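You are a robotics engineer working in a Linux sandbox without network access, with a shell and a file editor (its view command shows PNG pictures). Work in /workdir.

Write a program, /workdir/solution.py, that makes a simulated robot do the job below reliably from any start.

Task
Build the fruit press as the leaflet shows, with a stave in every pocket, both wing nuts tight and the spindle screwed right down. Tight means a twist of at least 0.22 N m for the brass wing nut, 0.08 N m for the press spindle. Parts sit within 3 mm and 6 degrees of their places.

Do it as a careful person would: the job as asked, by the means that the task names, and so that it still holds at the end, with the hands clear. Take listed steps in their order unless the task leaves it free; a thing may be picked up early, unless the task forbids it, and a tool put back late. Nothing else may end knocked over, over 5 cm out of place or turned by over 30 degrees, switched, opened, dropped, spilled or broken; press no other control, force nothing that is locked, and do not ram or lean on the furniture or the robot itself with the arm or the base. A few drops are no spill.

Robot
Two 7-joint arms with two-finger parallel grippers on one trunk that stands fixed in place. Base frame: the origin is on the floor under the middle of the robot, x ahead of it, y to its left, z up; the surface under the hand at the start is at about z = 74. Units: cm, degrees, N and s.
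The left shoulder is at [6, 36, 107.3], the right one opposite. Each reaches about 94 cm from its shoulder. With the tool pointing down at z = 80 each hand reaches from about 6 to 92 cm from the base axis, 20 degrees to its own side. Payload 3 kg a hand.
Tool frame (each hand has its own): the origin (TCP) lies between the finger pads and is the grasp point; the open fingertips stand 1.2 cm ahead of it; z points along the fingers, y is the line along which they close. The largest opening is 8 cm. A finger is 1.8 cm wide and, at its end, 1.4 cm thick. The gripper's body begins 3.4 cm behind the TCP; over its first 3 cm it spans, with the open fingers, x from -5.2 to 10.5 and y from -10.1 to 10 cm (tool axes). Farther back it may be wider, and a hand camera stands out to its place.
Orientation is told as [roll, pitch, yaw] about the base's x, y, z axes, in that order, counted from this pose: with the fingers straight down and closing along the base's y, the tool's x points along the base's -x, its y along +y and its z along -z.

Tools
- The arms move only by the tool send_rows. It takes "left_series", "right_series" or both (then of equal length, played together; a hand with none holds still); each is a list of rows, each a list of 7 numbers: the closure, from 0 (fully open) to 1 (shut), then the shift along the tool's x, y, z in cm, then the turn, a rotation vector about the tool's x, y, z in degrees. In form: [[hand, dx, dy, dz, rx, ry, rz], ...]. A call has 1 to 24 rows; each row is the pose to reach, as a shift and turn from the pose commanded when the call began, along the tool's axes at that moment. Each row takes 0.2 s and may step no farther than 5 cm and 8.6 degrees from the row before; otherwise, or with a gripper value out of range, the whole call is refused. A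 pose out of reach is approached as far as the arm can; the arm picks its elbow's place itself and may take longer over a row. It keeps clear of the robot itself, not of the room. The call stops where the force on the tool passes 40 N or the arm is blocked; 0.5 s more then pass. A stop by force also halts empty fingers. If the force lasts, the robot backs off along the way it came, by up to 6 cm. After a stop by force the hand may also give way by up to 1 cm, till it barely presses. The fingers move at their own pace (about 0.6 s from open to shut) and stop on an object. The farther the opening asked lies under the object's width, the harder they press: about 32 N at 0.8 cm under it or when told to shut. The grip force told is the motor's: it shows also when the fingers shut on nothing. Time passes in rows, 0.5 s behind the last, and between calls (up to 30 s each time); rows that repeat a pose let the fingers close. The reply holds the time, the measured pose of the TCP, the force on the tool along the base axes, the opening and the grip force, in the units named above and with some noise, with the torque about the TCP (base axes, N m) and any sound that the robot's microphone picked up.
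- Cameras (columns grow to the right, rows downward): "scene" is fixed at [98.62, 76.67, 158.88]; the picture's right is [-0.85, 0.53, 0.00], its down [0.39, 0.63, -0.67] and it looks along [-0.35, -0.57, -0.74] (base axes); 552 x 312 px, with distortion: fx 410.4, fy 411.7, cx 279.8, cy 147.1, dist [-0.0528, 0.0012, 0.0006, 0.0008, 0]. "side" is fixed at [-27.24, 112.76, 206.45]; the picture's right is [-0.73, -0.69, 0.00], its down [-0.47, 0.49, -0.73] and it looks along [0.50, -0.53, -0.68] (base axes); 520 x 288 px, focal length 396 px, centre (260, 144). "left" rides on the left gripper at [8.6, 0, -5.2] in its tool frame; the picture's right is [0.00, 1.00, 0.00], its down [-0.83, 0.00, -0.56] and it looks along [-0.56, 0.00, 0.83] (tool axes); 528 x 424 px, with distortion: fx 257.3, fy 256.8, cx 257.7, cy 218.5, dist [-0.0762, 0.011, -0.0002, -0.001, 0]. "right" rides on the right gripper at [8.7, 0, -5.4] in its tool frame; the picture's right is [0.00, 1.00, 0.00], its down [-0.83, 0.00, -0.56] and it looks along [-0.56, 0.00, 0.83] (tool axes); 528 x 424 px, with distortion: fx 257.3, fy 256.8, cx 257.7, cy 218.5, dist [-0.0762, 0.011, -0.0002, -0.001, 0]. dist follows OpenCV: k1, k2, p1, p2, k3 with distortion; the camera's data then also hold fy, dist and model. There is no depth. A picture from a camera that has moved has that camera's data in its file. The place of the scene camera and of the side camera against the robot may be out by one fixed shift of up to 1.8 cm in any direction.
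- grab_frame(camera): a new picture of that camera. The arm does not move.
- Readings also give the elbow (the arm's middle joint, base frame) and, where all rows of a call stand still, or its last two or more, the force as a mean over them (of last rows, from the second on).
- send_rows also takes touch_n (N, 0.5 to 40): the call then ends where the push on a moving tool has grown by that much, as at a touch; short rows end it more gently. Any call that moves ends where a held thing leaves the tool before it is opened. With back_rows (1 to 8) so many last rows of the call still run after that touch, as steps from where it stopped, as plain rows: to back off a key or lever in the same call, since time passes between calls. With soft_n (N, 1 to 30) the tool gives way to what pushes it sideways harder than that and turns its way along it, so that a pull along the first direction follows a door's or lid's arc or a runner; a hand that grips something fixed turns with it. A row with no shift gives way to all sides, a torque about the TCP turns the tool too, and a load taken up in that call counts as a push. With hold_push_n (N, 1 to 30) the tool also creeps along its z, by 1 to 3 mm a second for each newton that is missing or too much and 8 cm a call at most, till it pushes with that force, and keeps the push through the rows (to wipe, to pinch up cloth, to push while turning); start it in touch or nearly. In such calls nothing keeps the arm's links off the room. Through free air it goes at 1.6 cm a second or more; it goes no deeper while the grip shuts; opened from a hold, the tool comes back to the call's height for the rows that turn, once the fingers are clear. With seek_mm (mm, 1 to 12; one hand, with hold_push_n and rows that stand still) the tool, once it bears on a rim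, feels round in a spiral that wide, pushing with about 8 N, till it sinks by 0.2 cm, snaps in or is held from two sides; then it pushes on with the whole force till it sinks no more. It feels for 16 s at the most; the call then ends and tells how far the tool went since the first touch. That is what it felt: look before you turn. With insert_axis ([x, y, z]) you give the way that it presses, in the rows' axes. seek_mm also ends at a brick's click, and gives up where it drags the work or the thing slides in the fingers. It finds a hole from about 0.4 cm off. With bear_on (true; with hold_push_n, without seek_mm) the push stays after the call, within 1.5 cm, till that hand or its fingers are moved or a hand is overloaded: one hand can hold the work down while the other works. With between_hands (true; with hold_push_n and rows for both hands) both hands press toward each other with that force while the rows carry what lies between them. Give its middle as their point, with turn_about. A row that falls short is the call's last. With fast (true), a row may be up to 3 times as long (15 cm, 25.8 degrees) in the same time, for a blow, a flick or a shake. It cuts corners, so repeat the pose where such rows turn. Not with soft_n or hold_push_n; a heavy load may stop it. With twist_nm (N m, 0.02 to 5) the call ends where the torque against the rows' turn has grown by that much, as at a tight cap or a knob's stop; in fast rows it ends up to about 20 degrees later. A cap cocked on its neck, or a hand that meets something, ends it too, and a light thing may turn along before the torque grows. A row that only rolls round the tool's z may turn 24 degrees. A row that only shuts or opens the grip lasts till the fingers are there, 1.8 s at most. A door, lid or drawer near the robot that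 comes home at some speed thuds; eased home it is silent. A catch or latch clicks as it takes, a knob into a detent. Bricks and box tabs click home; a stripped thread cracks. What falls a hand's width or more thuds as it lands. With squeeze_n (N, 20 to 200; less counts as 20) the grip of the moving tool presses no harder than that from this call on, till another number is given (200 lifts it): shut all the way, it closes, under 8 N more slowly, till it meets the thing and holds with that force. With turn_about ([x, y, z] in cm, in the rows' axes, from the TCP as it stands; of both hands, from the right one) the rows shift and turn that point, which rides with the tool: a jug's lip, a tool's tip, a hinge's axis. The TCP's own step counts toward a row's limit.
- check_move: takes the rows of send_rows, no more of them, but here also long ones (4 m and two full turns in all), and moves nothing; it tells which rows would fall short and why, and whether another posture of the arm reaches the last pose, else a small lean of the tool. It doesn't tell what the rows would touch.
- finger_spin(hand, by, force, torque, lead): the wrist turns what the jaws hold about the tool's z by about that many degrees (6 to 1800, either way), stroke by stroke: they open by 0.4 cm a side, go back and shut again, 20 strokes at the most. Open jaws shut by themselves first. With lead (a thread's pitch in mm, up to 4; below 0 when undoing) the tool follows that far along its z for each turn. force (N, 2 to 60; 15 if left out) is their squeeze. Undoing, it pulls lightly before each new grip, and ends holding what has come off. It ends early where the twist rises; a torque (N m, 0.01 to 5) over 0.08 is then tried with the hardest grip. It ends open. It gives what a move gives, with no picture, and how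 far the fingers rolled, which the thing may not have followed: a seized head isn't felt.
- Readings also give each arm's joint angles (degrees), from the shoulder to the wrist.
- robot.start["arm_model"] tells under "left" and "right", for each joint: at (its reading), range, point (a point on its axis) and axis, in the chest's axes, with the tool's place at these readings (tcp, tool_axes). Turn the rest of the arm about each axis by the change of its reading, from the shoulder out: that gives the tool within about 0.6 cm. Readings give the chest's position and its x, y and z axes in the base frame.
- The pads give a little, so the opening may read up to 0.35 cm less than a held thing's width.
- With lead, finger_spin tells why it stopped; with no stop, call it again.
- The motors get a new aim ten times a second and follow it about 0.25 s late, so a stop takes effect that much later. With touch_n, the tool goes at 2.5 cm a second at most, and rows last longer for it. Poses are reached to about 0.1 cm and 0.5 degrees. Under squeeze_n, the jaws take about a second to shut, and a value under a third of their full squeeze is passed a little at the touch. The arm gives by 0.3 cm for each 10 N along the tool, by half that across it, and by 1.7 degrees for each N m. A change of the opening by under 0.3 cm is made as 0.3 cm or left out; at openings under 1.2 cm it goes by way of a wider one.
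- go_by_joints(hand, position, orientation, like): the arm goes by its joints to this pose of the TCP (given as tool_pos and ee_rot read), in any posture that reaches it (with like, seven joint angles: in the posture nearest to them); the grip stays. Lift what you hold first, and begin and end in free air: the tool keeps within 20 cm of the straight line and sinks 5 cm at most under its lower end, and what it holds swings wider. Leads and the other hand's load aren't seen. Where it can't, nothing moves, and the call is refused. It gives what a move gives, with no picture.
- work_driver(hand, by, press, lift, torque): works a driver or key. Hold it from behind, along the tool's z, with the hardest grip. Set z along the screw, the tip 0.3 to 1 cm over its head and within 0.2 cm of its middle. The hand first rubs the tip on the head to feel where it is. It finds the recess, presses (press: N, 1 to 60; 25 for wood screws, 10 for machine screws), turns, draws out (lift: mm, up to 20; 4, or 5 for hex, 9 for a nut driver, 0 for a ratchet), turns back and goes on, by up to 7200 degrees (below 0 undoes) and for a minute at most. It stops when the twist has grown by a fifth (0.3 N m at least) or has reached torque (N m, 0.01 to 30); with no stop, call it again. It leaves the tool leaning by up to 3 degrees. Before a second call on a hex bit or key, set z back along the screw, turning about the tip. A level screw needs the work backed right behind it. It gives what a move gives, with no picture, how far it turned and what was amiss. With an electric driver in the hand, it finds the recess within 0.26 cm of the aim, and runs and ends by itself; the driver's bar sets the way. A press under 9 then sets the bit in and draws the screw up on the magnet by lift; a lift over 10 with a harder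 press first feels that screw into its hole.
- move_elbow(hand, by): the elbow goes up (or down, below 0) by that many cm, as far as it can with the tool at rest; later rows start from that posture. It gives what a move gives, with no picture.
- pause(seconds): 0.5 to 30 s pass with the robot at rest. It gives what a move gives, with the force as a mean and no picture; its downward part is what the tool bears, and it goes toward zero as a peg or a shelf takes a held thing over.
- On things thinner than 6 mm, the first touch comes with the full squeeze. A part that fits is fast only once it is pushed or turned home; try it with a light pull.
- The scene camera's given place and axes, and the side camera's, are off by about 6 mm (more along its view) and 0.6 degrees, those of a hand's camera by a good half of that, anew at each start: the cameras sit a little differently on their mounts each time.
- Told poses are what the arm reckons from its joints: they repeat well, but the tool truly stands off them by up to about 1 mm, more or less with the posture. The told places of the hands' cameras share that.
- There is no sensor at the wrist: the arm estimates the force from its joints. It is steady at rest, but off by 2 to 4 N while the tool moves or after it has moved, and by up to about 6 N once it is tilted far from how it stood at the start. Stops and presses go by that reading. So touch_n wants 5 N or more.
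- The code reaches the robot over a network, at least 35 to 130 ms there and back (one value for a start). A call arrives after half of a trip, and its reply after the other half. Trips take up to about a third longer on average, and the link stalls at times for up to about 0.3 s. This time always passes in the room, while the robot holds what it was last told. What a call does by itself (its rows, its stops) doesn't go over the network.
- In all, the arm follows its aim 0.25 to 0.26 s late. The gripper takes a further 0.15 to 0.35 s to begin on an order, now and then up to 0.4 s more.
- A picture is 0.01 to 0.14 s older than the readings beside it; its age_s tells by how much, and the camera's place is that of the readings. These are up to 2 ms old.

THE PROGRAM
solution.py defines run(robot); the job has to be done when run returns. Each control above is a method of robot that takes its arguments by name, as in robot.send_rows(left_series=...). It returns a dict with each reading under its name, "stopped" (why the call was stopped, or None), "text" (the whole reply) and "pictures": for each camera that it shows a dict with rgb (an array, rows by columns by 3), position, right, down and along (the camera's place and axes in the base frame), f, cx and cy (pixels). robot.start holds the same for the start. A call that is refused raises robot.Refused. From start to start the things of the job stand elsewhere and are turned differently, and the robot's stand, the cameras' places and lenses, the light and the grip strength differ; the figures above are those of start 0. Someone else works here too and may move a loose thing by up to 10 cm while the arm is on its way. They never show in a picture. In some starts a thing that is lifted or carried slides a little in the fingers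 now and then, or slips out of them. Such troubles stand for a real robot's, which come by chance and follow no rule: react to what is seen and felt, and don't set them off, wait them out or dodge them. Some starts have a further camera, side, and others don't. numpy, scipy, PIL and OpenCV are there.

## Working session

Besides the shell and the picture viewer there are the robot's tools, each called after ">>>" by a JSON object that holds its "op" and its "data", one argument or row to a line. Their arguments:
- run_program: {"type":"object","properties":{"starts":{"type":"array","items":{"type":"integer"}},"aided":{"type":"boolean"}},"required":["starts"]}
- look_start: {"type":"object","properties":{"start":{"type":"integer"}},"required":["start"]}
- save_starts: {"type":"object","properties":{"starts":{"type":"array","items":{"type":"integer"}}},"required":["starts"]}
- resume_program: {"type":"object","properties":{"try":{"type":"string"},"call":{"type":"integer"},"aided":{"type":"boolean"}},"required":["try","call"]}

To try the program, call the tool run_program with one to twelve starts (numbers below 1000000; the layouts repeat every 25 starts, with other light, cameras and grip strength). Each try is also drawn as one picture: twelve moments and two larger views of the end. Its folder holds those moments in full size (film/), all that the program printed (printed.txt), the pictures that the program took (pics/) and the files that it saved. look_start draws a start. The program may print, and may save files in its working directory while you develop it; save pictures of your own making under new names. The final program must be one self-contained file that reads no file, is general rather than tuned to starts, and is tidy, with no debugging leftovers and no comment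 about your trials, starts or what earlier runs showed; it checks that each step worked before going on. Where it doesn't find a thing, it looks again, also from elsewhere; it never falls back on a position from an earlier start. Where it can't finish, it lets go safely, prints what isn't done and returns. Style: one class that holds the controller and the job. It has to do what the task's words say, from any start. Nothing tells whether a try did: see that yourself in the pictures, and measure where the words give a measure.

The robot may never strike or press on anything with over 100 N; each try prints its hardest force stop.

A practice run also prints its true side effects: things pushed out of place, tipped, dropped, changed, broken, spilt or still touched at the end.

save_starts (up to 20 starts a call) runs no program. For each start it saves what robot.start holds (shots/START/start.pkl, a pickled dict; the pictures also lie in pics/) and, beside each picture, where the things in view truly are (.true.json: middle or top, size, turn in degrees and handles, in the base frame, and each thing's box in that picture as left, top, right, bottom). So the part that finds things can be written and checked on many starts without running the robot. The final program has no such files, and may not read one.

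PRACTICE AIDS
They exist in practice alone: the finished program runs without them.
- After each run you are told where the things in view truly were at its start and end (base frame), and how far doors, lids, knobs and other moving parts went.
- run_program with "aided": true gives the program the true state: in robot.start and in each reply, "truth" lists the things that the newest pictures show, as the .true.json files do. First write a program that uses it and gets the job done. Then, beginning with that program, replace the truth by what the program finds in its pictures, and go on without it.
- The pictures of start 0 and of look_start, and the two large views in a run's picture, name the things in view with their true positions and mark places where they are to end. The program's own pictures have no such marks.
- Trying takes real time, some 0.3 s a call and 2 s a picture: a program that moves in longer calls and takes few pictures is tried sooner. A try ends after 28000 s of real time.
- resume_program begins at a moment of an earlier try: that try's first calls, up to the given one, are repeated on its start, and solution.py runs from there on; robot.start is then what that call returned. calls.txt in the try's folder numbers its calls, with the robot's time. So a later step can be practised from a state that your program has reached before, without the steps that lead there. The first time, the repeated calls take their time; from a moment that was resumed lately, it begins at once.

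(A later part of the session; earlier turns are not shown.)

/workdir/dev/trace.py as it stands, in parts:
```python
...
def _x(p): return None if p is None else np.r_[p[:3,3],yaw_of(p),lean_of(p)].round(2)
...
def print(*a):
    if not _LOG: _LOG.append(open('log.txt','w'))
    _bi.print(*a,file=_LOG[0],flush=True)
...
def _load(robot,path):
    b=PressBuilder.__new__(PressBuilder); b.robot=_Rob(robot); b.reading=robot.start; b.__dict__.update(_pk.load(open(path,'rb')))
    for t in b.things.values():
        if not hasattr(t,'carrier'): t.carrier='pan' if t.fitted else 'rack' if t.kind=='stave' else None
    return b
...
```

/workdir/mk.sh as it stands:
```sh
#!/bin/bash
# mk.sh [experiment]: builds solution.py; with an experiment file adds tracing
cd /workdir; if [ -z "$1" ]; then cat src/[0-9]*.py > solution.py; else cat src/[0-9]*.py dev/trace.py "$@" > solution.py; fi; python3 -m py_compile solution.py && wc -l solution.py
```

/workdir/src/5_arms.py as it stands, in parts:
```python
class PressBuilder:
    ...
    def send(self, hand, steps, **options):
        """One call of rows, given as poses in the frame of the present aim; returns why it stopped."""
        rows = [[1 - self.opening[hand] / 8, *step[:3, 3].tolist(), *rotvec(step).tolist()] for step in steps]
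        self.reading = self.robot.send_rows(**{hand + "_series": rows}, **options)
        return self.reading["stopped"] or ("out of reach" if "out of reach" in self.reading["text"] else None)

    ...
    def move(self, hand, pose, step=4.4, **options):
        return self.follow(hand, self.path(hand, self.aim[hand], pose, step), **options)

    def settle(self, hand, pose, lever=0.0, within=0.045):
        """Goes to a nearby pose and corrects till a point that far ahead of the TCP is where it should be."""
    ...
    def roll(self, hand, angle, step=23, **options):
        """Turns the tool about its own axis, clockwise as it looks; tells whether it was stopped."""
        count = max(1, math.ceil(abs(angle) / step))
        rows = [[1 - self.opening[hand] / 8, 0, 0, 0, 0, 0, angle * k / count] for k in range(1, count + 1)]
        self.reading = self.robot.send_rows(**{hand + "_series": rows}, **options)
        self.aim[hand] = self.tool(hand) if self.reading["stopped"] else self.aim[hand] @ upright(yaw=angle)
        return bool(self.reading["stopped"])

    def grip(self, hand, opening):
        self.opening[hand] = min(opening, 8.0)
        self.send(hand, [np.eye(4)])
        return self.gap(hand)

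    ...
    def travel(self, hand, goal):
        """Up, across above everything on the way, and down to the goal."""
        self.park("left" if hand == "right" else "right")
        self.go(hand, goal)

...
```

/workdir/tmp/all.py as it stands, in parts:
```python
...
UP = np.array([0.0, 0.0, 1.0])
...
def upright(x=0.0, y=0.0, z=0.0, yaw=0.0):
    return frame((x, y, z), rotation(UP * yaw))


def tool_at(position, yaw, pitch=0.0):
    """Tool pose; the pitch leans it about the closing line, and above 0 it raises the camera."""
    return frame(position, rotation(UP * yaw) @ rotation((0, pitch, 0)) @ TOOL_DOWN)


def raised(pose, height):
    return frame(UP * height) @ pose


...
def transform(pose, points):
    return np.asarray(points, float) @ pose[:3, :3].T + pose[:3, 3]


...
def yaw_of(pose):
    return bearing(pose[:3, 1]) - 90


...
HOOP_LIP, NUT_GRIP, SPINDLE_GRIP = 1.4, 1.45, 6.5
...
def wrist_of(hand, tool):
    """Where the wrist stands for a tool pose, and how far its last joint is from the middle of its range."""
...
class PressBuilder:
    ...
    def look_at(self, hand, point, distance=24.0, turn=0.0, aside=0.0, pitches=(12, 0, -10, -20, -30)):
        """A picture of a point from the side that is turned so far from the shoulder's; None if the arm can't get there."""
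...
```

View /workdir/runs/032_start0/film.png

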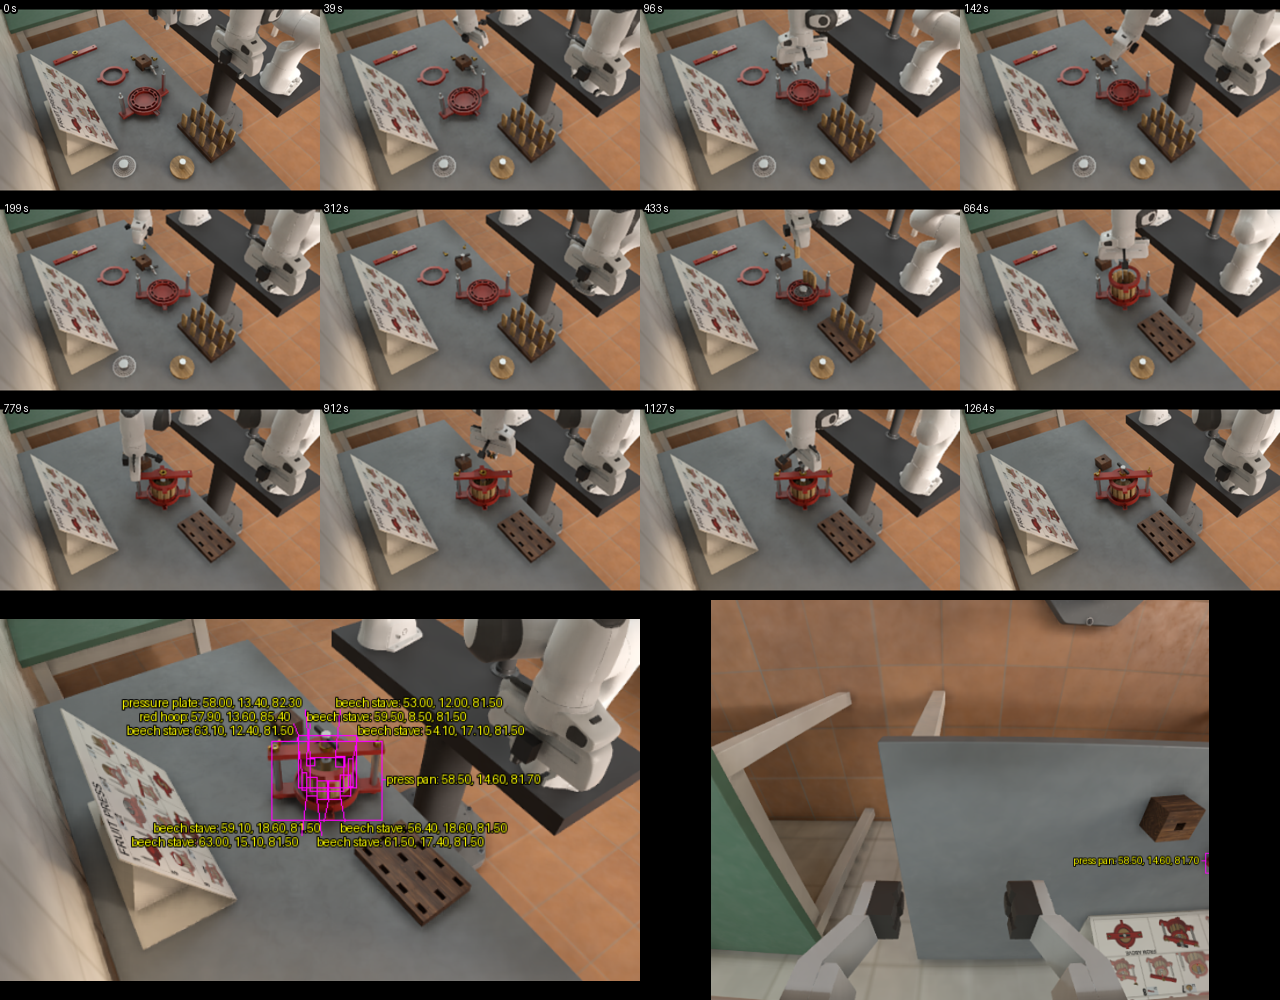

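```bash
cd /workdir; wc -l runs/032_start0/log.txt; grep -n -B14 -A6 Trouble runs/032_start0/log.txt | cut -c1-200; sed -n '/===== fasten (.spindle/,$p' runs/032_start0/log.txt | cut -c1-230
```

```text
409 runs/032_start0/log.txt
71-     v38 fit share 0.58 moved [ 0.18 -0.16 -0.15] [-11.93   1.79  -0.41] 
72-     v38 fit share 0.82 moved [ 0.19  0.37 -0.05] [ 3.25  1.65 -7.59] 
73-== STATE lay_out after call 174
74-===== fit_part ('drain',) c 174 t 279.6 v 38
75-     v39 fit share 0.66 moved [ 0.15 -0.14  0.  ] [0. 0. 0.] 
76-    lower left 0.05 err [0.02 0.03] [-0.09 -0.1   0.06] c181 t297.1 l [  89.17   35.64   76.15 -179.94   22.1 ] F[0.3, 0.2, 2.4] M[-0.01, 0.12, 0.13] gap 5.58
77-  took drain cost 4.8 at [89.15 35.61 74.    0.    0.  ] c184 t300.9 l [  89.15   35.67   78.57 -179.94   22.  ] F[1.2, 1.3, 0.9] M[0.03, 0.3, -0.1] gap 3.52
78-     v40 fit share 0.86 moved [ 0.04 -0.01  0.1 ] [ 0.6   1.32 -0.2 ] 
79-     v40 fit share 0.93 moved [ 0.02 -0.05  0.12] [1.19 0.83 0.01] 
80-    hold [-0.75 -0.01  1.84] [  32.25    0.3  -177.03]
81-     v40 fit share 0.55 moved [-0.06 -0.04  0.  ] [ 0.    0.   -0.08] 
82-     v40 fit share 0.75 moved [-0.06 -0.03  0.  ] [ 0.    0.   -0.57] 
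83-     v40 fit share 0.54 moved [ 0.   -0.01  0.  ] [0.   0.   0.04] 
84-    pan False [ 58.02  13.62  74.   -40.39   0.  ]
85:Trouble: the pan is not where it was seen.
86-     v43 fit share 0.30 moved [0.14 0.09 0.  ] [0.   0.   0.05] 
87-     v43 fit share 0.94 moved [0.26 0.51 0.  ] [ 0.    0.   -0.14] 
88-     v43 fit share 0.97 moved [-0.02 -0.02  0.  ] [0.   0.   0.11] 
89-    pan True [ 58.01  13.62  74.   -28.04   0.  ]
90-     v44 fit share 0.88 moved [-0.    0.01  0.01] [ 0.16 -0.1   0.05] 
91-     v44 fit share 0.88 moved [-0.    0.01  0.01] [ 0.16 -0.1   0.05] 
===== fasten ('spindle',) c 651 t 1053.9 v 78
     v79 fit share 0.59 moved [-0.16 -0.05  0.08] [-3.96  0.32  2.88] 
     v79 fit share 0.93 moved [-0.13 -0.03  0.04] [-2.82  0.34  8.81] 
     v79 fit share 0.93 moved [-0.13 -0.03  0.04] [-3.09  0.6  -0.18] 
     v79 fit share 0.93 moved [-0.13 -0.04  0.03] [-3.43  0.63 -0.17] 
     v79 fit share 0.51 moved [-0.1  -0.    0.07] [-2.72 -0.97 -0.72] 
     v79 fit share 0.93 moved [-0.13 -0.03  0.04] [-3.37  0.88 -9.17] 
    lower left -0.02 err [-0.07  0.01] [ 0.1  -0.05 -0.09] c657 t1067.8 l [ 55.09 -10.51  81.04 -10.2    2.  ] F[1.8, -0.5, 0.7] M[0.06, 0.47, 0.24] gap 4.58
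  took spindle cost 0.8 at [  54.93  -10.5    74.56 -190.11    2.05] c662 t1073.0 l [ 55.21 -10.51  83.55  -9.88   2.26] F[0.6, -1.3, -2.8] M[-0.02, 0.31, 0.01] gap 2.35
     v80 fit share 0.72 moved [ 0.05  0.25 -0.21] [ 0.86 -0.54  0.01] 
     v80 fit share 0.68 moved [ 0.3   0.95 -0.56] [-3.83  1.3  -0.87] 
    hold [-0.32  0.01  6.69] [   1.8     0.05 -179.79]
     v80 fit share 0.90 moved [-0.12  0.08  0.  ] [0.   0.   0.22] 
    pan True [ 57.89  13.6   74.   -27.43   0.  ]
    lower left -0.04 err [0.04 0.02] [-0.06 -0.02 -0.07] c671 t1085.6 l [57.89 13.44 93.96 71.7   1.2 ] F[0.1, -1.3, 1.3] M[-0.11, 0.3, 0.09] gap 2.35
    roll 250 -> -110 c672 t1089.5 l [  57.99   13.52   92.94 -178.5     0.57] F[4.0, 2.2, 4.0] M[0.31, 0.43, 0.15] gap 2.35
    roll -180 -> 70 c677 t1096.2 l [57.87 13.52 95.37  2.    0.91] F[0.0, -0.7, 0.1] M[-0.08, 0.22, -0.11] gap 4.46
    roll 180 -> -110 c680 t1103.6 l [  58.07   13.53   94.02 -178.2     0.5 ] F[12.1, -2.5, 1.7] M[0.2, 0.1, 0.04] gap 2.31
    roll -180 -> 70 c683 t1108.1 l [57.85 13.61 96.49  1.9   0.32] F[1.1, -0.3, 1.4] M[-0.01, 0.17, 0.05] gap 4.5
    roll 180 -> -110 c686 t1116.5 l [  57.99   13.54   93.9  -178.8     0.14] F[4.2, -1.0, 0.5] M[0.04, 0.18, 0.21] gap 2.29
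    roll -180 -> 70 c689 t1121.0 l [57.96 13.57 96.4   1.7   0.14] F[0.9, 0.0, 0.6] M[-0.07, 0.27, 0.18] gap 4.49
    roll 180 -> -110 c692 t1127.5 l [  57.99   13.53   93.72 -178.5     0.2 ] F[4.5, -2.8, 1.0] M[-0.07, 0.27, 0.0] gap 2.3
    roll -180 -> 70 c695 t1131.9 l [57.91 13.56 96.19  1.9   0.2 ] F[1.2, -0.7, 0.6] M[0.07, 0.19, 0.01] gap 4.5
    roll 180 -> -110 c698 t1138.2 l [  58.     13.52   93.58 -178.6     0.1 ] F[4.0, -2.6, 0.0] M[0.06, 0.07, -0.01] gap 2.31
    roll -180 -> 70 c701 t1142.8 l [57.95 13.69 96.11  2.    0.4 ] F[1.7, -0.4, 0.2] M[0.0, 0.32, 0.05] gap 4.51
    roll 180 -> -110 c705 t1150.5 l [  58.02   13.51   93.41 -178.6     0.1 ] F[4.4, -3.4, 0.7] M[-0.05, 0.2, 0.03] gap 2.33
    roll -180 -> 70 c708 t1154.9 l [57.9  13.52 95.98  1.8   0.28] F[1.7, -0.7, -0.3] M[-0.07, 0.46, 0.01] gap 4.53
    roll 180 -> -110 c711 t1163.1 l [  58.01   13.52   93.27 -178.7     0.  ] F[4.5, -1.7, 1.2] M[-0.03, 0.24, 0.07] gap 2.33
    roll -180 -> 70 c714 t1167.0 l [57.87 13.59 95.8   1.6   0.22] F[1.6, -1.4, 1.7] M[0.16, 0.15, 0.01] gap 4.53
    roll 180 -> -110 c717 t1174.2 l [  57.98   13.53   93.16 -178.5     0.14] F[4.2, -1.9, 0.8] M[-0.17, 0.07, 0.35] gap 2.33
    roll -180 -> 70 c720 t1178.7 l [57.91 13.59 95.64  1.8   0.32] F[0.8, -1.4, 0.5] M[-0.04, 0.32, 0.03] gap 4.53
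      !! 723 send_rows ['stopped in row 16 (left hand): the torque grew by the amount asked; the commanded pose is now the measured one']
    roll 180 -> -84 c723 t1187.1 l [  57.99   13.55   92.98 -152.1     0.22] F[1.0, 0.0, 1.1] M[0.18, 0.31, 0.18] gap 2.33 STOP
    roll 6 -> -89 c724 t1188.2 l [  58.     13.54   92.98 -157.7     0.22] F[0.1, -1.0, 1.0] M[0.02, 0.27, -0.02] gap 2.33
    roll 6 -> -95 c727 t1192.1 l [  58.     13.54   92.98 -163.7     0.22] F[0.5, -1.4, 0.3] M[0.06, 0.27, 0.19] gap 2.33
    roll 6 -> -101 c730 t1195.8 l [  58.     13.53   92.97 -169.8     0.22] F[1.3, -0.3, 0.6] M[-0.07, -0.05, -0.05] gap 2.33
    roll 6 -> -108 c733 t1199.4 l [  58.     13.52   92.97 -175.9     0.22] F[0.4, 0.1, 0.8] M[-0.1, 0.16, 0.16] gap 2.33
    roll 6 -> -114 c736 t1202.8 l [  58.     13.52   92.97 -182.      0.22] F[0.1, 0.2, 1.2] M[-0.04, 0.02, 0.18] gap 2.33
    roll -180 -> 67 c741 t1209.3 l [57.93 13.53 95.41 -1.3   0.1 ] F[0.3, 0.5, 0.8] M[0.0, 0.32, 0.11] gap 4.53
    roll 176 -> -110 c746 t1217.2 l [  57.95   13.52   92.91 -178.2     0.32] F[4.1, -3.7, 1.1] M[0.0, 0.28, 0.11] gap 2.33
    roll -180 -> 71 c749 t1221.6 l [57.89 13.62 95.37  2.2   0.14] F[0.9, 0.2, 2.0] M[-0.06, 0.34, 0.34] gap 4.53
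    roll 180 -> -110 c752 t1228.8 l [  57.94   13.53   92.69 -178.4     0.1 ] F[5.4, -2.6, 1.7] M[0.03, 0.13, 0.09] gap 2.33
    roll -180 -> 70 c755 t1233.2 l [57.95 13.67 95.15  2.1   0.22] F[1.3, -0.2, 0.7] M[-0.13, 0.41, 0.15] gap 4.53
    roll 180 -> -110 c758 t1241.3 l [  57.96   13.55   92.51 -178.7     0.1 ] F[5.0, -2.1, 1.4] M[-0.22, 0.36, 0.18] gap 2.33
    roll -180 -> 70 c761 t1245.8 l [57.91 13.61 95.02  1.5   0.14] F[1.3, 0.6, 0.9] M[-0.19, 0.35, 0.14] gap 4.53
      !! 765 send_rows ['stopped in row 11 (left hand): the torque grew by the amount asked; the commanded pose is now the measured one']
    roll 180 -> -20 c765 t1251.5 l [ 57.95  13.61  92.46 -88.4    0.14] F[1.0, -1.2, 0.7] M[0.05, 0.08, 0.16] gap 2.32 STOP
    roll 6 -> -26 c766 t1252.7 l [ 57.96  13.6   92.45 -94.     0.14] F[0.2, -1.1, 0.6] M[0.02, 0.07, 0.24] gap 2.32
    roll 6 -> -32 c769 t1256.6 l [ 57.97  13.63  92.45 -99.8    0.14] F[0.9, -1.2, 1.5] M[0.03, 0.13, 0.32] gap 2.32
== STATE fastenspindle after call 771
The spindle is in place.
===== withdraw () c 771 t 1258.7 v 80
== STATE withdraw after call 773
The press is built.
```

```bash
cd /workdir && for d in runs/031_start{1,2,3,4,5,6,7,12}; do echo $d $(ls -l --time-style=+%H:%M:%S $d/v001* | awk '{print $6}') $(ls -l --time-style=+%H:%M:%S $d/film.png | awk '{print $6}'); done; ls -l --time-style=+%H:%M:%S runs/032_start0/state* runs/032_start0/film.png | awk '{print $6,$7}'; grep "=====" runs/032_start0/log.txt; tail -5 runs/032_start0/calls.txt | cut -c1-200; cat runs/032_start0/printed.txt | tail -8 | cut -c1-300
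```

```text
runs/031_start1 07:29:57 00:00:00
runs/031_start2 07:29:58 00:00:00
runs/031_start3 07:29:32 00:00:00
runs/031_start4 07:29:32 00:00:00
runs/031_start5 07:29:32 00:00:00
runs/031_start6 07:29:33 00:00:00
runs/031_start7 07:30:15 00:00:00
runs/031_start12 07:29:57 00:00:00
00:00:00 runs/032_start0/film.png
08:09:08 runs/032_start0/state_fastenfirstnut.pkl
08:14:19 runs/032_start0/state_fastensecondnut.pkl
08:21:16 runs/032_start0/state_fastenspindle.pkl
08:04:33 runs/032_start0/state_fit_partbeam.pkl
07:57:55 runs/032_start0/state_fit_partdrain.pkl
08:03:18 runs/032_start0/state_fit_parthoop.pkl
08:03:47 runs/032_start0/state_fit_partplate.pkl
07:58:15 runs/032_start0/state_fit_partstave1.pkl
08:02:03 runs/032_start0/state_fit_partstave10.pkl
08:02:27 runs/032_start0/state_fit_partstave11.pkl
08:02:52 runs/032_start0/state_fit_partstave12.pkl
07:58:38 runs/032_start0/state_fit_partstave2.pkl
07:59:03 runs/032_start0/state_fit_partstave3.pkl
07:59:29 runs/032_start0/state_fit_partstave4.pkl
07:59:59 runs/032_start0/state_fit_partstave5.pkl
08:00:26 runs/032_start0/state_fit_partstave6.pkl
08:00:50 runs/032_start0/state_fit_partstave7.pkl
08:01:17 runs/032_start0/state_fit_partstave8.pkl
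08:01:40 runs/032_start0/state_fit_partstave9.pkl
07:56:52 runs/032_start0/state_lay_out.pkl
07:55:25 runs/032_start0/state_prepare_pan.pkl
07:53:33 runs/032_start0/state_survey.pkl
08:21:19 runs/032_start0/state_withdraw.pkl
===== survey () c 0 t 0.0 v 0
===== prepare_pan () c 30 t 47.0 v 9
===== lay_out () c 112 t 178.5 v 31
===== fit_part ('drain',) c 174 t 279.6 v 38
===== fit_part ('stave 1',) c 210 t 345.4 v 44
===== fit_part ('stave 2',) c 227 t 368.1 v 46
===== fit_part ('stave 3',) c 244 t 391.5 v 48
===== fit_part ('stave 4',) c 263 t 417.2 v 50
===== fit_part ('stave 5',) c 281 t 442.8 v 52
===== fit_part ('stave 6',) c 301 t 471.8 v 54
===== fit_part ('stave 7',) c 321 t 499.4 v 56
===== fit_part ('stave 8',) c 339 t 523.4 v 58
===== fit_part ('stave 9',) c 358 t 548.6 v 60
===== fit_part ('stave 10',) c 377 t 573.3 v 62
===== fit_part ('stave 11',) c 394 t 597.7 v 64
===== fit_part ('stave 12',) c 411 t 623.1 v 66
===== fit_part ('hoop',) c 429 t 649.3 v 68
===== fit_part ('plate',) c 445 t 672.6 v 70
===== fit_part ('beam',) c 463 t 701.9 v 72
===== fasten ('first nut',) c 482 t 734.3 v 74
===== fasten ('second nut',) c 568 t 893.7 v 76
===== fasten ('spindle',) c 651 t 1053.9 v 78
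===== withdraw () c 771 t 1258.7 v 80
769 1256.6 s send_rows
770 1257.7 s send_rows
771 1258.7 s send_rows
772 1262.4 s send_rows
773 1263.6 s send_rows
Trouble: the pan is not where it was seen.
The press is built.
```

```bash
cd /workdir && sed -n '/===== fasten (.first/,/===== fasten (.spindle/p' runs/032_start0/log.txt | grep -v "fit share" | cut -c1-170
```

```text
===== fasten ('first nut',) c 482 t 734.3 v 74
    lower left 0.01 err [0.01 0.04] [-0.28  0.03  0.04] c488 t744.2 r [ 47.23 -24.03  75.46  39.1    0.28] F[0.5, 1.0, 0.9] M[-0.08, 0.15, 0.09] gap 3.25
  took first nut cost 1.9 at [  47.22  -24.07   74.   -140.94    0.  ] c491 t747.4 r [ 47.18 -24.05  77.97  39.1    0.32] F[0.6, -0.9, 0.9] M[0.1, 0.24, -0.05] gap 1.59
    hold [0.14 0.02 1.39] [  1.59   0.09 179.73]
    pan True [ 57.99  13.63  74.   -28.07   0.  ]
    lower left 0.51 err [0.05 0.01] [ 0.11 -0.06 -0.28] c499 t760.8 r [  67.64    8.41   90.95 -139.8     0.91] F[1.5, -2.3, 0.6] M[0.27, 0.19, 0.25] gap 1.55 stop
    roll 250 -> -111 c500 t764.7 r [ 67.85   8.45  90.91 -29.9    0.54] F[7.3, 1.6, 3.9] M[0.06, 0.4, 0.01] gap 1.55
    roll -180 -> 70 c504 t771.0 r [  67.61    8.4    90.96 -209.1     1.2 ] F[0.9, 0.1, 0.6] M[0.07, 0.36, 0.11] gap 4.54
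    roll 179 -> -110 c509 t779.0 r [ 67.76   8.4   90.75 -29.6    0.1 ] F[3.5, -1.4, 0.1] M[-0.04, 0.11, 0.11] gap 1.57
    roll -180 -> 70 c511 t782.4 r [  67.66    8.39   90.8  -209.1     0.14] F[1.2, 1.3, 1.2] M[-0.16, 0.25, 0.22] gap 4.47
    roll 180 -> -110 c514 t788.5 r [ 67.75   8.41  90.72 -29.5    0.2 ] F[3.2, -1.8, -1.6] M[-0.06, 0.25, 0.13] gap 1.56
    roll -180 -> 70 c516 t791.8 r [  67.67    8.42   90.7  -209.      0.14] F[0.3, -0.9, 0.1] M[0.0, 0.3, 0.04] gap 4.46
    roll 180 -> -110 c519 t798.5 r [ 67.73   8.43  90.63 -29.2    0.22] F[1.7, -1.4, 0.3] M[0.23, 0.06, 0.16] gap 1.56
    roll -180 -> 70 c521 t801.8 r [  67.68    8.47   90.66 -208.7     0.22] F[0.6, -0.4, 0.9] M[0.1, 0.26, -0.03] gap 4.46
    roll 180 -> -110 c524 t809.1 r [ 67.77   8.41  90.52 -29.3    0.22] F[2.6, 0.0, 2.0] M[0.01, 0.23, 0.1] gap 1.58
    roll -180 -> 70 c526 t812.5 r [  67.73    8.5    90.65 -208.8     0.1 ] F[-0.9, -1.1, 1.7] M[0.11, 0.15, -0.04] gap 4.48
    roll 180 -> -110 c529 t818.8 r [ 67.76   8.42  90.45 -29.3    0.14] F[1.6, -3.1, 0.5] M[0.09, 0.1, 0.01] gap 1.58
    roll -180 -> 70 c531 t822.1 r [  67.76    8.41   90.58 -209.      0.22] F[-0.1, 1.5, -0.3] M[-0.06, 0.12, 0.05] gap 4.48
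    roll 180 -> -110 c534 t829.0 r [ 67.77   8.4   90.46 -29.5    0.14] F[2.0, 0.4, 0.2] M[-0.04, 0.05, -0.07] gap 1.56
    roll -180 -> 70 c536 t832.5 r [  67.7     8.42   90.54 -209.      0.22] F[-0.8, -1.0, 0.2] M[0.1, 0.09, -0.08] gap 4.46
    roll 180 -> -110 c539 t839.3 r [ 67.73   8.41  90.37 -29.2    0.2 ] F[4.0, -1.8, 1.3] M[0.21, 0.16, -0.09] gap 1.56
    roll -180 -> 70 c541 t842.8 r [  67.64    8.48   90.45 -208.7     0.14] F[0.7, 2.0, 1.7] M[-0.09, 0.31, 0.09] gap 4.46
    roll 180 -> -110 c544 t850.0 r [ 67.79   8.39  90.34 -29.5    0.22] F[3.8, -1.1, -1.5] M[-0.04, 0.25, 0.01] gap 1.56
    roll -180 -> 70 c546 t853.3 r [  67.64    8.49   90.37 -209.      0.1 ] F[-0.2, -0.7, -1.3] M[0.01, 0.07, -0.02] gap 4.46
    roll 180 -> -110 c549 t860.2 r [ 67.8    8.41  90.23 -29.5    0.14] F[3.7, -0.2, 0.9] M[-0.34, 0.18, 0.16] gap 1.57
    roll -180 -> 70 c551 t863.5 r [  67.65    8.44   90.3  -208.9     0.2 ] F[0.5, -1.3, 0.2] M[0.12, 0.25, 0.02] gap 4.47
    roll 180 -> -110 c554 t871.1 r [ 67.76   8.43  90.23 -29.2    0.22] F[3.4, -1.9, 1.4] M[0.04, 0.13, 0.0] gap 1.54
    roll -180 -> 70 c556 t874.4 r [  67.69    8.5    90.22 -208.8     0.1 ] F[-1.0, 1.1, 1.1] M[-0.06, 0.06, -0.03] gap 4.54
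      !! 559 send_rows ['stopped in row 17 (right hand): the torque grew by the amount asked; the commanded pose is now the measured one']
    roll 180 -> -81 c559 t882.4 r [67.74  8.43 90.24 -0.6   0.1 ] F[0.8, -0.5, 1.1] M[-0.07, 0.36, 0.0] gap 1.47 STOP
    roll 6 -> -86 c560 t883.6 r [67.75  8.42 90.25 -5.7   0.2 ] F[3.6, 0.2, 0.7] M[-0.04, 0.61, 0.39] gap 1.48
    roll 6 -> -92 c563 t887.7 r [ 67.75   8.42  90.25 -11.5    0.3 ] F[1.2, -2.4, 1.1] M[0.4, 0.47, 0.49] gap 1.51
    roll 6 -> -98 c566 t891.6 r [ 67.74   8.43  90.26 -17.5    0.14] F[1.5, -0.3, 2.5] M[-0.05, 0.58, 0.58] gap 1.53
== STATE fastenfirstnut after call 568
The first nut is in place.
===== fasten ('second nut',) c 568 t 893.7 v 76
    lower left 0.01 err [-0.05 -0.03] [ 0.04 -0.09  0.05] c574 t904.5 r [  59.21  -24.03   75.46 -246.5     0.1 ] F[0.9, 0.9, 0.5] M[-0.12, 0.41, 0.28] gap 3.16
  took second nut cost 3.2 at [  59.26  -24.     74.   -246.55    0.  ] c577 t907.7 r [  59.26  -24.02   77.99 -246.6     0.36] F[-1.0, -0.3, 1.3] M[0.13, 0.05, -0.16] ga
    hold [0.04 0.03 1.41] [-0.17  0.67 -0.07]
    pan True [ 58.01  13.52  74.   -27.65   0.  ]
    lower left 0.38 err [0.01 0.01] [ 0.07 -0.01  0.23] c584 t918.9 r [  48.24   18.63   90.84 -122.1     0.63] F[1.3, -1.1, 2.0] M[0.02, 0.25, 0.12] gap 1.58 stop
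    roll 250 -> -110 c585 t922.8 r [ 48.27  18.65  90.8  -12.4    0.64] F[-2.1, 0.2, 4.0] M[-0.07, -0.05, 0.02] gap 1.57
    roll -180 -> 71 c589 t929.1 r [  48.24   18.66   90.84 -191.59    0.94] F[-0.9, -1.9, 2.3] M[0.23, 0.14, 0.21] gap 4.47
    roll 181 -> -110 c592 t935.9 r [ 48.25  18.65  90.79 -12.6    0.14] F[0.6, 0.5, 1.2] M[-0.02, 0.15, 0.07] gap 1.56
    roll -180 -> 71 c594 t939.2 r [  48.32   18.62   90.81 -192.1     0.45] F[-1.3, -0.3, 2.2] M[0.1, -0.04, -0.05] gap 4.46
    roll 180 -> -110 c597 t946.1 r [ 48.15  18.66  90.68 -12.8    0.22] F[-0.6, 2.4, -0.1] M[-0.09, 0.27, 0.06] gap 1.57
    roll -180 -> 70 c599 t949.4 r [  48.25   18.65   90.76 -192.5     0.36] F[-0.9, -0.5, 1.5] M[0.06, 0.22, 0.08] gap 4.47
    roll 180 -> -110 c602 t955.9 r [ 48.19  18.66  90.59 -12.8    0.1 ] F[-3.0, 0.9, 0.8] M[0.22, 0.19, 0.08] gap 1.58
    roll -180 -> 70 c604 t959.2 r [  48.2    18.65   90.7  -192.2     0.28] F[0.8, -2.0, 0.9] M[0.16, 0.29, -0.02] gap 4.48
    roll 180 -> -110 c607 t968.1 r [ 48.2   18.65  90.49 -12.7    0.14] F[0.4, 0.7, 1.1] M[-0.11, 0.16, 0.08] gap 1.58
    roll -180 -> 71 c609 t972.1 r [  48.22   18.62   90.57 -192.2     0.  ] F[0.4, -1.5, 1.6] M[0.07, 0.21, 0.05] gap 4.48
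    roll 180 -> -110 c612 t980.4 r [ 48.22  18.61  90.52 -13.     0.14] F[-4.2, 0.4, 1.2] M[0.11, 0.09, 0.09] gap 1.56
    roll -180 -> 70 c614 t983.9 r [  48.25   18.61   90.5  -192.5     0.14] F[-0.1, 0.7, 1.3] M[-0.02, 0.18, -0.1] gap 4.46
    roll 180 -> -110 c617 t992.0 r [ 48.15  18.67  90.4  -13.     0.5 ] F[-4.1, -3.1, 0.6] M[0.09, 0.27, -0.04] gap 1.57
    roll -180 -> 70 c619 t995.7 r [  48.31   18.64   90.48 -192.5     0.1 ] F[0.3, 0.2, 1.6] M[0.16, 0.18, 0.03] gap 4.47
    roll 180 -> -110 c622 t1002.7 r [ 48.17  18.66  90.41 -12.7    0.32] F[-0.8, 2.5, 1.5] M[0.08, 0.23, 0.16] gap 1.55
    roll -180 -> 71 c624 t1006.0 r [  48.26   18.66   90.43 -192.2     0.1 ] F[0.6, -0.1, -0.1] M[0.12, 0.37, 0.16] gap 4.46
    roll 180 -> -110 c627 t1012.8 r [ 48.16  18.66  90.32 -12.9    0.14] F[-2.5, 0.0, 1.5] M[0.22, 0.02, 0.09] gap 1.54
    roll -180 -> 70 c629 t1016.0 r [  48.25   18.59   90.38 -192.6     0.22] F[-0.3, -0.9, 0.5] M[0.14, 0.26, 0.16] gap 4.54
    roll 180 -> -110 c632 t1022.6 r [ 48.2   18.61  90.28 -13.1    0.14] F[0.4, -0.5, 1.4] M[0.18, 0.25, 0.03] gap 1.46
    roll -180 -> 70 c634 t1026.0 r [  48.2    18.61   90.29 -192.9     0.22] F[1.0, -1.9, 0.3] M[0.11, 0.27, 0.07] gap 4.46
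    roll 180 -> -110 c637 t1032.9 r [ 48.17  18.63  90.19 -12.8    0.22] F[-2.3, 1.5, 0.2] M[-0.06, 0.16, -0.03] gap 1.47
    roll -180 -> 71 c639 t1036.2 r [  48.21   18.59   90.27 -192.1     0.2 ] F[-1.1, -0.6, 1.0] M[-0.04, 0.06, 0.03] gap 4.47
      !! 642 send_rows ['stopped in row 15 (right hand): the torque grew by the amount asked; the commanded pose is now the measured one']
    roll 180 -> -71 c642 t1042.8 r [48.16 18.63 90.13 26.2   0.22] F[0.3, 0.2, -0.1] M[0.06, 0.16, -0.02] gap 1.48 STOP
    roll 6 -> -77 c643 t1043.9 r [48.16 18.64 90.15 20.8   0.14] F[-0.3, 0.7, 0.0] M[-0.16, 0.03, 0.25] gap 1.48
    roll 6 -> -82 c646 t1047.9 r [48.18 18.64 90.11 15.1   0.22] F[-1.3, -3.1, 1.3] M[-0.01, 0.05, 0.22] gap 1.53
    roll 6 -> -88 c649 t1051.8 r [48.17 18.63 90.09  9.    0.22] F[0.7, -0.5, 1.8] M[0.22, -0.03, 0.56] gap 1.55
== STATE fastensecondnut after call 651
The second nut is in place.
===== fasten ('spindle',) c 651 t 1053.9 v 78
```

```bash
cd /workdir && cat > dev/x5.py <<'EOF'
def run(robot):
    b=_load(robot,'/workdir/runs/032_start0/state_fastenspindle.pkl'); _C[0]=771
    try:
        th=b.things['spindle']; h='left'; print(_x(th.pose))
        def side():
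            for turn in (0,40):
                v=b.look_at(h,transform(b.things['pan'].pose,UP*16.5),16,turn,0,(-30,-20))
        def tq(n=8):
            T=[]
            for _ in range(n): b.send(h,[np.eye(4)]); T.append(b.reading[h+'_torque'][2])
            return f'{np.mean(T):.2f}+-{np.std(T):.2f}'
        side(); print(b.reading['text'])
        b.opening[h]=4.5
        tool=tool_at(transform(th.pose,UP*SPINDLE_GRIP),yaw_of(th.pose))
        if wrist_of(h,tool)[1]<20: tool=tool@upright(yaw=180)
        b.travel(h,raised(tool,3)); b.settle(h,tool); print('open',tq())
        print(b.grip(h,0)); print('shut',tq())
        for k in range(8):
            b.roll(h,8,2); a=tq(); b.grip(h,4.5); print('held',a,'open',tq()); b.grip(h,0)
        b.grip(h,4.5); b.move(h,raised(b.aim[h],5)); side()
        r=b.robot.pause(seconds=1); print(r['text'])
    except Exception: print(_tb.format_exc())
EOF
./mk.sh dev/x5.py
```

```text
1514 solution.py
```

>>> {"op": "resume_program", "data": {
  "try": "032_start0",
  "call": 771,
  "aided": true
}}

```text
start 0: the program ran to its end; ended at 1424 s after 189 calls; force stops 0; side effects: none; picture: runs/033_start0/film.png
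truly, at the start (base frame, cm): press pan middle [67.7, 14.7, 81.7], turned -173.0 degrees; drain plate middle [89.2, 35.8, 75.3], turned 173.0 degrees; beech stave middle [49.4, 49.0, 79.0], turned -86.0 degrees; beech stave middle [49.7, 43.6, 79.0], turned -86.0 degrees; beech stave middle [50.1, 38.2, 79.0], turned -86.0 degrees; beech stave middle [50.5, 32.8, 79.0], turned -86.0 degrees; beech stave middle [54.4, 49.3, 79.0], turned -86.0 degrees; beech stave middle [54.7, 43.9, 79.0], turned -86.0 degrees; beech stave middle [55.1, 38.6, 79.0], turned -86.0 degrees; beech stave middle [55.5, 33.2, 79.0], turned -86.0 degrees; beech stave middle [59.3, 49.7, 79.0], turned -86.0 degrees; beech stave middle [59.7, 44.3, 79.0], turned -86.0 degrees; beech stave middle [60.1, 38.9, 79.0], turned -86.0 degrees; beech stave middle [60.5, 33.5, 79.0], turned -86.0 degrees; red hoop middle [72.5, -11.6, 74.8], turned -95.0 degrees; pressure plate middle [71.2, 47.6, 76.7], turned -87.0 degrees
truly, at the end (base frame, cm): press pan middle [58.8, 14.2, 81.7], turned 128.0 degrees; drain plate middle [57.8, 13.5, 78.3], turned -74.0 degrees; beech stave middle [55.7, 18.3, 81.5], turned -157.0 degrees; beech stave middle [58.5, 18.7, 81.5], turned -7.0 degrees; beech stave middle [61.0, 17.6, 81.5], turned -37.0 degrees; beech stave middle [62.6, 15.5, 81.5], turned -67.0 degrees; beech stave middle [63.0, 12.8, 81.5], turned -98.0 degrees; beech stave middle [62.0, 10.3, 81.5], turned -127.0 degrees; beech stave middle [59.8, 8.6, 81.5], turned -157.0 degrees; beech stave middle [57.2, 8.3, 81.5], turned -7.0 degrees; beech stave middle [54.7, 9.3, 81.5], turned -37.0 degrees; beech stave middle [53.0, 11.4, 81.5], turned -67.0 degrees; beech stave middle [52.6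, 14.1, 81.5], turned -97.0 degrees; beech stave middle [53.6, 16.7, 81.5], turned -127.0 degrees; red hoop middle [57.8, 13.5, 85.4], turned -51.0 degrees; pressure plate middle [57.8, 13.4, 82.3], turned -168.0 degrees
```

```bash
cd /workdir; cat runs/033_start0/log.txt | cut -c1-200; cat tmp/sv.py; python3 tmp/sv.py 033_start0 2
```

```text
[  57.89   13.6    85.9  -100.3     0.  ]
clock: 1266.6
left_tool_pos: [53.76, 12.35, 97.32]
left_ee_rot: [0.1, -30.1, 16.4]
left_contact_force: [1.9, 1.7, 1.1]
left_mean force: [1.88, 1.69, 1.11]
left_torque: [-0.1, 0.55, -0.09]
left_finger_gap: 4.52
left_finger_force: 0.0
left_joint angles: [-59.1, -73.6, 88.7, 136.5, 76.4, 48.9, 2.3]
left_elbow: [-2.42, 5.81, 116.39]
right_tool_pos: [39.95, -48.57, 103.06]
right_ee_rot: [0.0, 0.2, 0.1]
right_contact_force: [-0.2, 0.6, 1.8]
right_mean force: [-0.13, 0.54, 1.77]
right_torque: [-0.25, 0.1, 0.11]
right_finger_gap: 4.46
right_finger_force: 0.1
right_joint angles: [-30.9, -30.8, 10.5, 154.7, 6.3, 56.0, -25.6]
right_elbow: [-1.1, -30.0, 138.61]
left joints allow a turn about the tool's z of: [300.0, -110.0]
chest position: [0.01, -0.01, 107.29]
chest axes: [[1.0, 0.0, 0.0], [0.0, 1.0, 0.0], [0.0, 0.0, 1.0]]
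open 0.18+-0.00
2.32
shut 0.16+-0.00
    roll 8 -> 140 c800 t1287.4 l [58.   13.67 92.44 72.2   0.41] F[4.5, -1.5, 0.3] M[0.05, 0.23, 0.37] gap 2.34
held 0.35+-0.01 open 0.07+-0.00
    roll 8 -> 133 c819 t1303.3 l [57.99 13.62 92.45 64.6   0.14] F[4.6, -0.5, 1.0] M[-0.01, 0.01, 0.49] gap 2.34
held 0.47+-0.02 open 0.07+-0.00
    roll 8 -> 127 c838 t1319.2 l [57.96 13.68 92.44 58.8   0.22] F[0.6, -1.0, 0.5] M[0.12, 0.39, 1.61] gap 2.56
held 1.62+-0.02 open 0.09+-0.01
    roll 8 -> 120 c857 t1335.2 l [57.94 13.72 92.44 51.6   0.14] F[3.0, 0.0, 1.8] M[-0.11, 0.34, 2.31] gap 3.04
held 2.26+-0.03 open 0.20+-0.01
    roll 8 -> 112 c876 t1351.2 l [57.88 13.67 92.42 43.4   0.2 ] F[0.8, -0.6, 1.0] M[0.08, 0.34, 1.98] gap 3.35
held 2.04+-0.01 open -0.03+-0.00
    roll 8 -> 104 c895 t1367.2 l [57.89 13.69 92.42 35.6   0.14] F[1.0, -2.2, 1.4] M[0.25, 0.18, 2.41] gap 3.52
held 2.41+-0.02 open 0.10+-0.01
    roll 8 -> 95 c914 t1383.2 l [57.85 13.66 92.41 26.9   0.32] F[1.8, -1.4, 0.6] M[-0.11, 0.44, 1.99] gap 3.73
held 2.00+-0.01 open 0.17+-0.00
    roll 8 -> 88 c933 t1398.8 l [57.88 13.71 92.43 19.5   0.3 ] F[0.9, -0.2, 1.1] M[0.24, 0.15, 2.42] gap 3.86
held 2.47+-0.01 open 0.27+-0.00
clock: 1424.5
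left_tool_pos: [53.74, 12.39, 97.34]
left_ee_rot: [-0.2, -30.1, 16.6]
left_contact_force: [1.4, 2.2, -0.3]
left_mean force: [1.44, 2.2, -0.29]
left_torque: [-0.03, 0.12, -0.04]
left_finger_gap: 4.53
left_finger_force: 0.1
left_joint angles: [-59.0, -69.3, 89.5, 136.9, 73.7, 45.3, 3.2]
left_elbow: [-2.2, 6.38, 118.5]
right_tool_pos: [39.95, -48.57, 103.06]
right_ee_rot: [0.0, 0.2, 0.1]
right_contact_force: [-0.2, -1.8, 0.2]
right_mean force: [-0.19, -1.85, 0.25]
right_torque: [0.16, 0.17, -0.03]
right_finger_gap: 4.46
right_finger_force: 0.1
right_joint angles: [-30.9, -30.8, 10.5, 154.7, 6.3, 56.0, -25.6]
right_elbow: [-1.1, -30.0, 138.61]
chest position: [0.01, -0.01, 107.29]
chest axes: [[1.0, 0.0, 0.0], [0.0, 1.0, 0.0], [0.0, 0.0, 1.0]]
# sv.py run cols [numbers]: tile the saved hand pictures
import sys,glob,pickle,numpy as np,cv2
exec(open('/workdir/dev/off.py').read())
fs=sorted(glob.glob(f'/workdir/runs/{sys.argv[1]}*/v*.pkl')); sel=[int(a) for a in sys.argv[3:]]
ims=[]
for f in fs:
    n=int(f.split('/v')[-1][:3])
    if sel and n not in sel: continue
    im=np.ascontiguousarray(pickle.load(open(f,'rb'))['pic']['rgb'][::-1,::-1,::-1]); cv2.putText(im,f.split('/')[-1][:6],(5,415),0,.7,(0,255,255),2); ims.append(im)
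tile(ims,int(sys.argv[2]),'/workdir/tmp/a.png')
```

View /workdir/tmp/a.png

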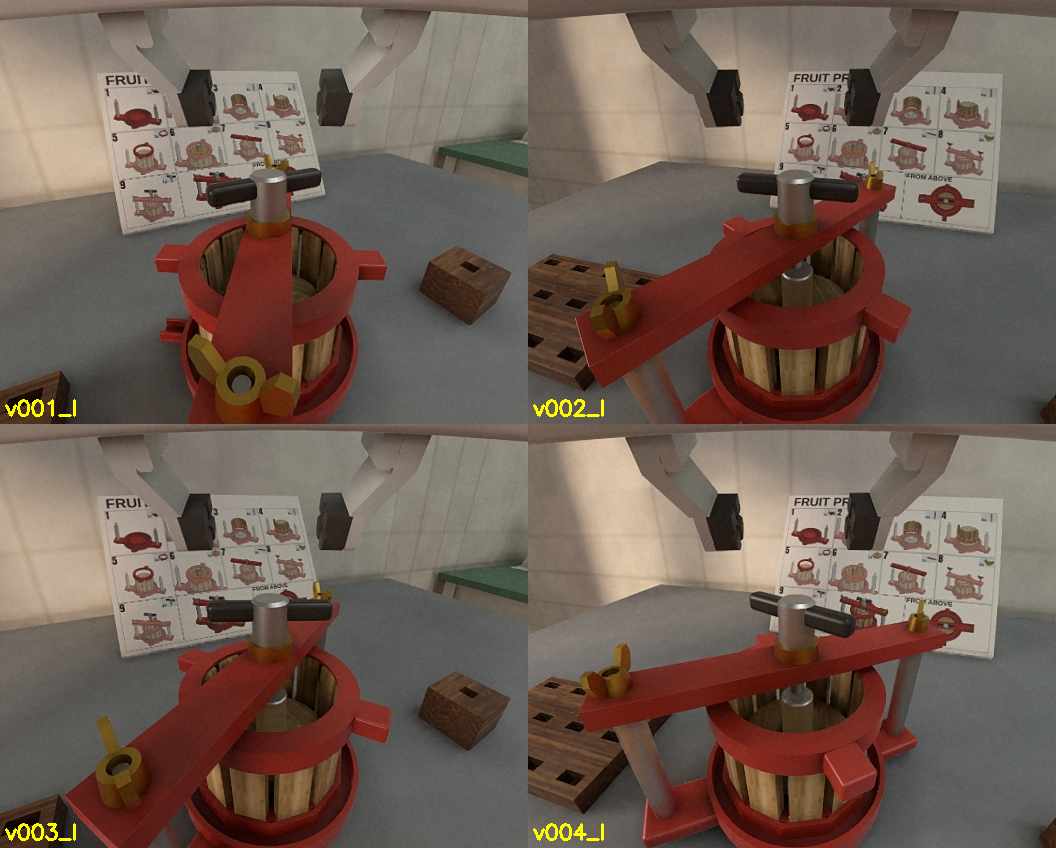

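```bash
cd /workdir && sed -n '18,73p' runs/032_start0/log.txt | cut -c1-175; python3 tmp/sv.py 032_start0 3 24 28 32 33 35 40
```

```text
     v11 fit share 0.61 moved [-0.01  0.04  0.  ] [ 0.    0.   -0.29] 
    pan True [ 58.16  13.1   74.   -41.15   0.  ]
     v17 fit share 0.75 moved [-0.22  0.5   0.  ] [ 0.   0.  -0.4] [-0.03 -0.2  -0.97  0.04 -0.15  0.31]
     v17 fit share 0.64 moved [-0.01 -0.    0.  ] [0.   0.   0.42] [-0.08 -0.3  -1.03 -0.2  -0.03  0.17]
    pan True [ 57.93  13.6   74.   -41.13   0.  ]
     v23 fit share 0.78 moved [0.1  0.03 0.  ] [0.   0.   0.48] [ 0.12 -0.19  0.15 -0.04 -0.18  0.04]
     v23 fit share 0.65 moved [-0.   -0.01  0.  ] [0.   0.   0.26] [ 0.06 -0.13  0.1   0.04 -0.06 -0.01]
    pan True [ 58.02  13.62  74.   -40.39   0.  ]
     v25 fit share 0.91 moved [-0.16  0.01  0.  ] [0.   0.   5.77] 
     v27 fit share 0.95 moved [-0.19  0.02  0.  ] [0.   0.   0.13] 
     v29 fit share 0.93 moved [-0.15  0.02  0.  ] [ 0.    0.   -0.13] 
     v31 fit share 0.82 moved [-0.15  0.01  0.02] [ -2.51 -12.53   0.08] 
     v31 fit share 0.82 moved [-0.15  0.01  0.02] [ -2.51 -12.54   0.08] 
     v31 fit share 0.81 moved [-0.16  0.01  0.02] [-1.38 -4.1  -0.05] 
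     v31 fit share 0.79 moved [-0.15  0.02  0.01] [-1.42 -4.6  -0.06] 
     v31 fit share 0.81 moved [-0.15  0.02  0.01] [-0.37  3.25 -0.23] 
     v31 fit share 0.81 moved [-0.15  0.02  0.  ] [-0.35  3.44 -0.26] 
== STATE prepare_pan after call 112
===== lay_out () c 112 t 178.5 v 31
     v32 fit share 0.97 moved [ 0.04 -0.01  0.  ] [ 0.    0.   -0.02] 
    lower left -0.03 err [-0.03 -0.02] [-0.06  0.08  0.1 ] c117 t186.0 r [ 47.67 -11.9   76.07  39.     0.1 ] F[-0.7, -0.2, -0.8] M[0.08, 0.04, 0.11] gap 4.8
  took first nut cost 2.8 at [  47.7   -11.88   74.   -231.1     0.  ] c120 t189.7 r [ 47.74 -11.83  78.56  39.     0.1 ] F[-0.7, 0.0, 0.0] M[0.0, 0.1, -0.14] gap 3.48
    lower left 0.80 err [-0.04 -0.06] [ 0.13 -0.16 -0.32] c122 t196.4 r [  47.21  -24.08   76.07 -231.3     0.22] F[-0.1, 0.5, 0.0] M[0.03, 0.27, 0.27] gap 3.48 stop
     v33 fit share 0.89 moved [-0.02  0.01  0.  ] [0.   0.   0.39] 
    lower left 0.03 err [0.01 0.02] [ 0.26 -0.1   0.05] c129 t205.5 r [  57.3   -18.22   75.48 -246.      0.28] F[-0.9, -1.0, -0.3] M[0.19, -0.08, 0.21] gap 3.25
  took second nut cost 0.1 at [  57.29  -18.24   74.   -246.06    0.  ] c132 t208.7 r [  57.32  -18.33   77.94 -246.2     0.32] F[0.5, 0.4, -0.1] M[-0.14, 0.29, -0.05] gap 1.5
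    lower left 0.78 err [0.02 0.03] [-0.14 -0.17 -0.01] c134 t213.2 r [  59.25  -23.98   75.46 -246.5     0.22] F[-1.1, -1.3, 0.4] M[0.26, 0.16, 0.31] gap 1.59 stop
     v34 fit share 0.60 moved [-0.    0.03 -0.  ] [-0.8  -3.64 -0.36] 
     v34 fit share 0.71 moved [ 0.03  0.06 -0.03] [ -2.71 -18.35  -0.14] 
     v34 fit share 0.72 moved [ 0.02  0.06 -0.03] [ -1.61 -10.03  -0.32] 
     v34 fit share 0.74 moved [ 0.02  0.06 -0.03] [ -1.56 -10.08  -0.37] 
     v34 fit share 0.71 moved [ 0.    0.08 -0.03] [-0.7  -2.44 -0.54] 
     v34 fit share 0.74 moved [ 0.02  0.06 -0.03] [-0.4  -1.32 -0.46] 
    lower left 0.03 err [0.05 0.04] [ 0.13  0.18 -0.23] c141 t223.5 r [53.48 -2.72 75.65 81.7   0.22] F[-0.3, 0.1, -0.1] M[0.07, 0.07, 0.04] gap 2.72
  took spindle cost 1.7 at [53.85  0.21 75.2  -8.07 90.  ] c144 t226.7 r [53.41 -2.81 78.1  82.    0.14] F[0.6, -0.9, -2.0] M[0.1, 0.14, 0.13] gap 1.28
    lower left 0.79 err [0.05 0.04] [-0.    0.    0.01] c146 t233.1 r [ 55.3  -39.24  75.64  82.1    0.22] F[-1.5, -0.2, 0.5] M[0.14, -0.07, 0.17] gap 1.28 stop
     v35 fit share 0.63 moved [ 0.12 -0.05 -0.  ] [0.02 1.51 1.14] 
     v35 fit share 0.82 moved [ 0.05 -0.05 -0.01] [ -2.98 -17.81  -0.26] 
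     v35 fit share 0.84 moved [ 0.04 -0.06 -0.01] [ -1.98 -10.32   0.21] 
     v35 fit share 0.82 moved [ 0.05 -0.06 -0.01] [ -1.97 -10.17   0.14] 
     v35 fit share 0.84 moved [ 0.04 -0.06 -0.01] [-0.84 -1.69  0.23] 
     v35 fit share 0.84 moved [ 0.05 -0.06 -0.01] [-0.83 -1.57  0.18] 
    lower left -0.03 err [ 0.04 -0.02] [-0.    0.    0.13] c154 t247.3 r [ 55.17 -40.6   75.6  -97.4   40.  ] F[-0.6, -3.5, 1.2] M[0.47, -0.16, 0.23] gap 4.38
  took spindle cost 1.0 at [ 55.68 -36.42  75.2   -7.53  90.  ] c157 t250.5 r [ 55.11 -40.49  78.13 -97.4   40.  ] F[-0.7, -3.4, -0.5] M[0.49, -0.07, -0.11] gap 2.33
     v36 fit share 1.00 moved [-0.03  0.09 -0.01] [-0.91  0.59 -0.12] 
     v36 fit share 1.00 moved [-0.03  0.09 -0.01] [-0.97  0.56 -0.11] 
    hold [2.97 0.08 3.02] [-40.14  39.4  -83.11]
     v36 fit share 0.85 moved [-0.04 -0.12  0.  ] [ 0.    0.   -1.99] 
    lower left 0.01 err [ 0.04 -0.02] [-0.07  0.14  0.06] c165 t265.2 r [ 55.04 -11.35  80.79  78.96  50.9 ] F[-1.0, -3.7, 1.4] M[0.32, -0.08, 0.26] gap 2.33
     v38 fit share 0.58 moved [ 0.07 -0.19 -0.02] [-11.55   4.2    0.23] 
     v38 fit share 0.80 moved [ 0.19  0.36 -0.05] [ 3.29  1.08 10.27] 
     v38 fit share 0.82 moved [ 0.19  0.36 -0.05] [3.26 1.4  1.35] 
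     v38 fit share 0.82 moved [ 0.19  0.37 -0.05] [3.37 1.39 1.39] 
     v38 fit share 0.58 moved [ 0.18 -0.16 -0.15] [-11.93   1.79  -0.41] 
     v38 fit share 0.82 moved [ 0.19  0.37 -0.05] [ 3.25  1.65 -7.59] 
== STATE lay_out after call 174
```

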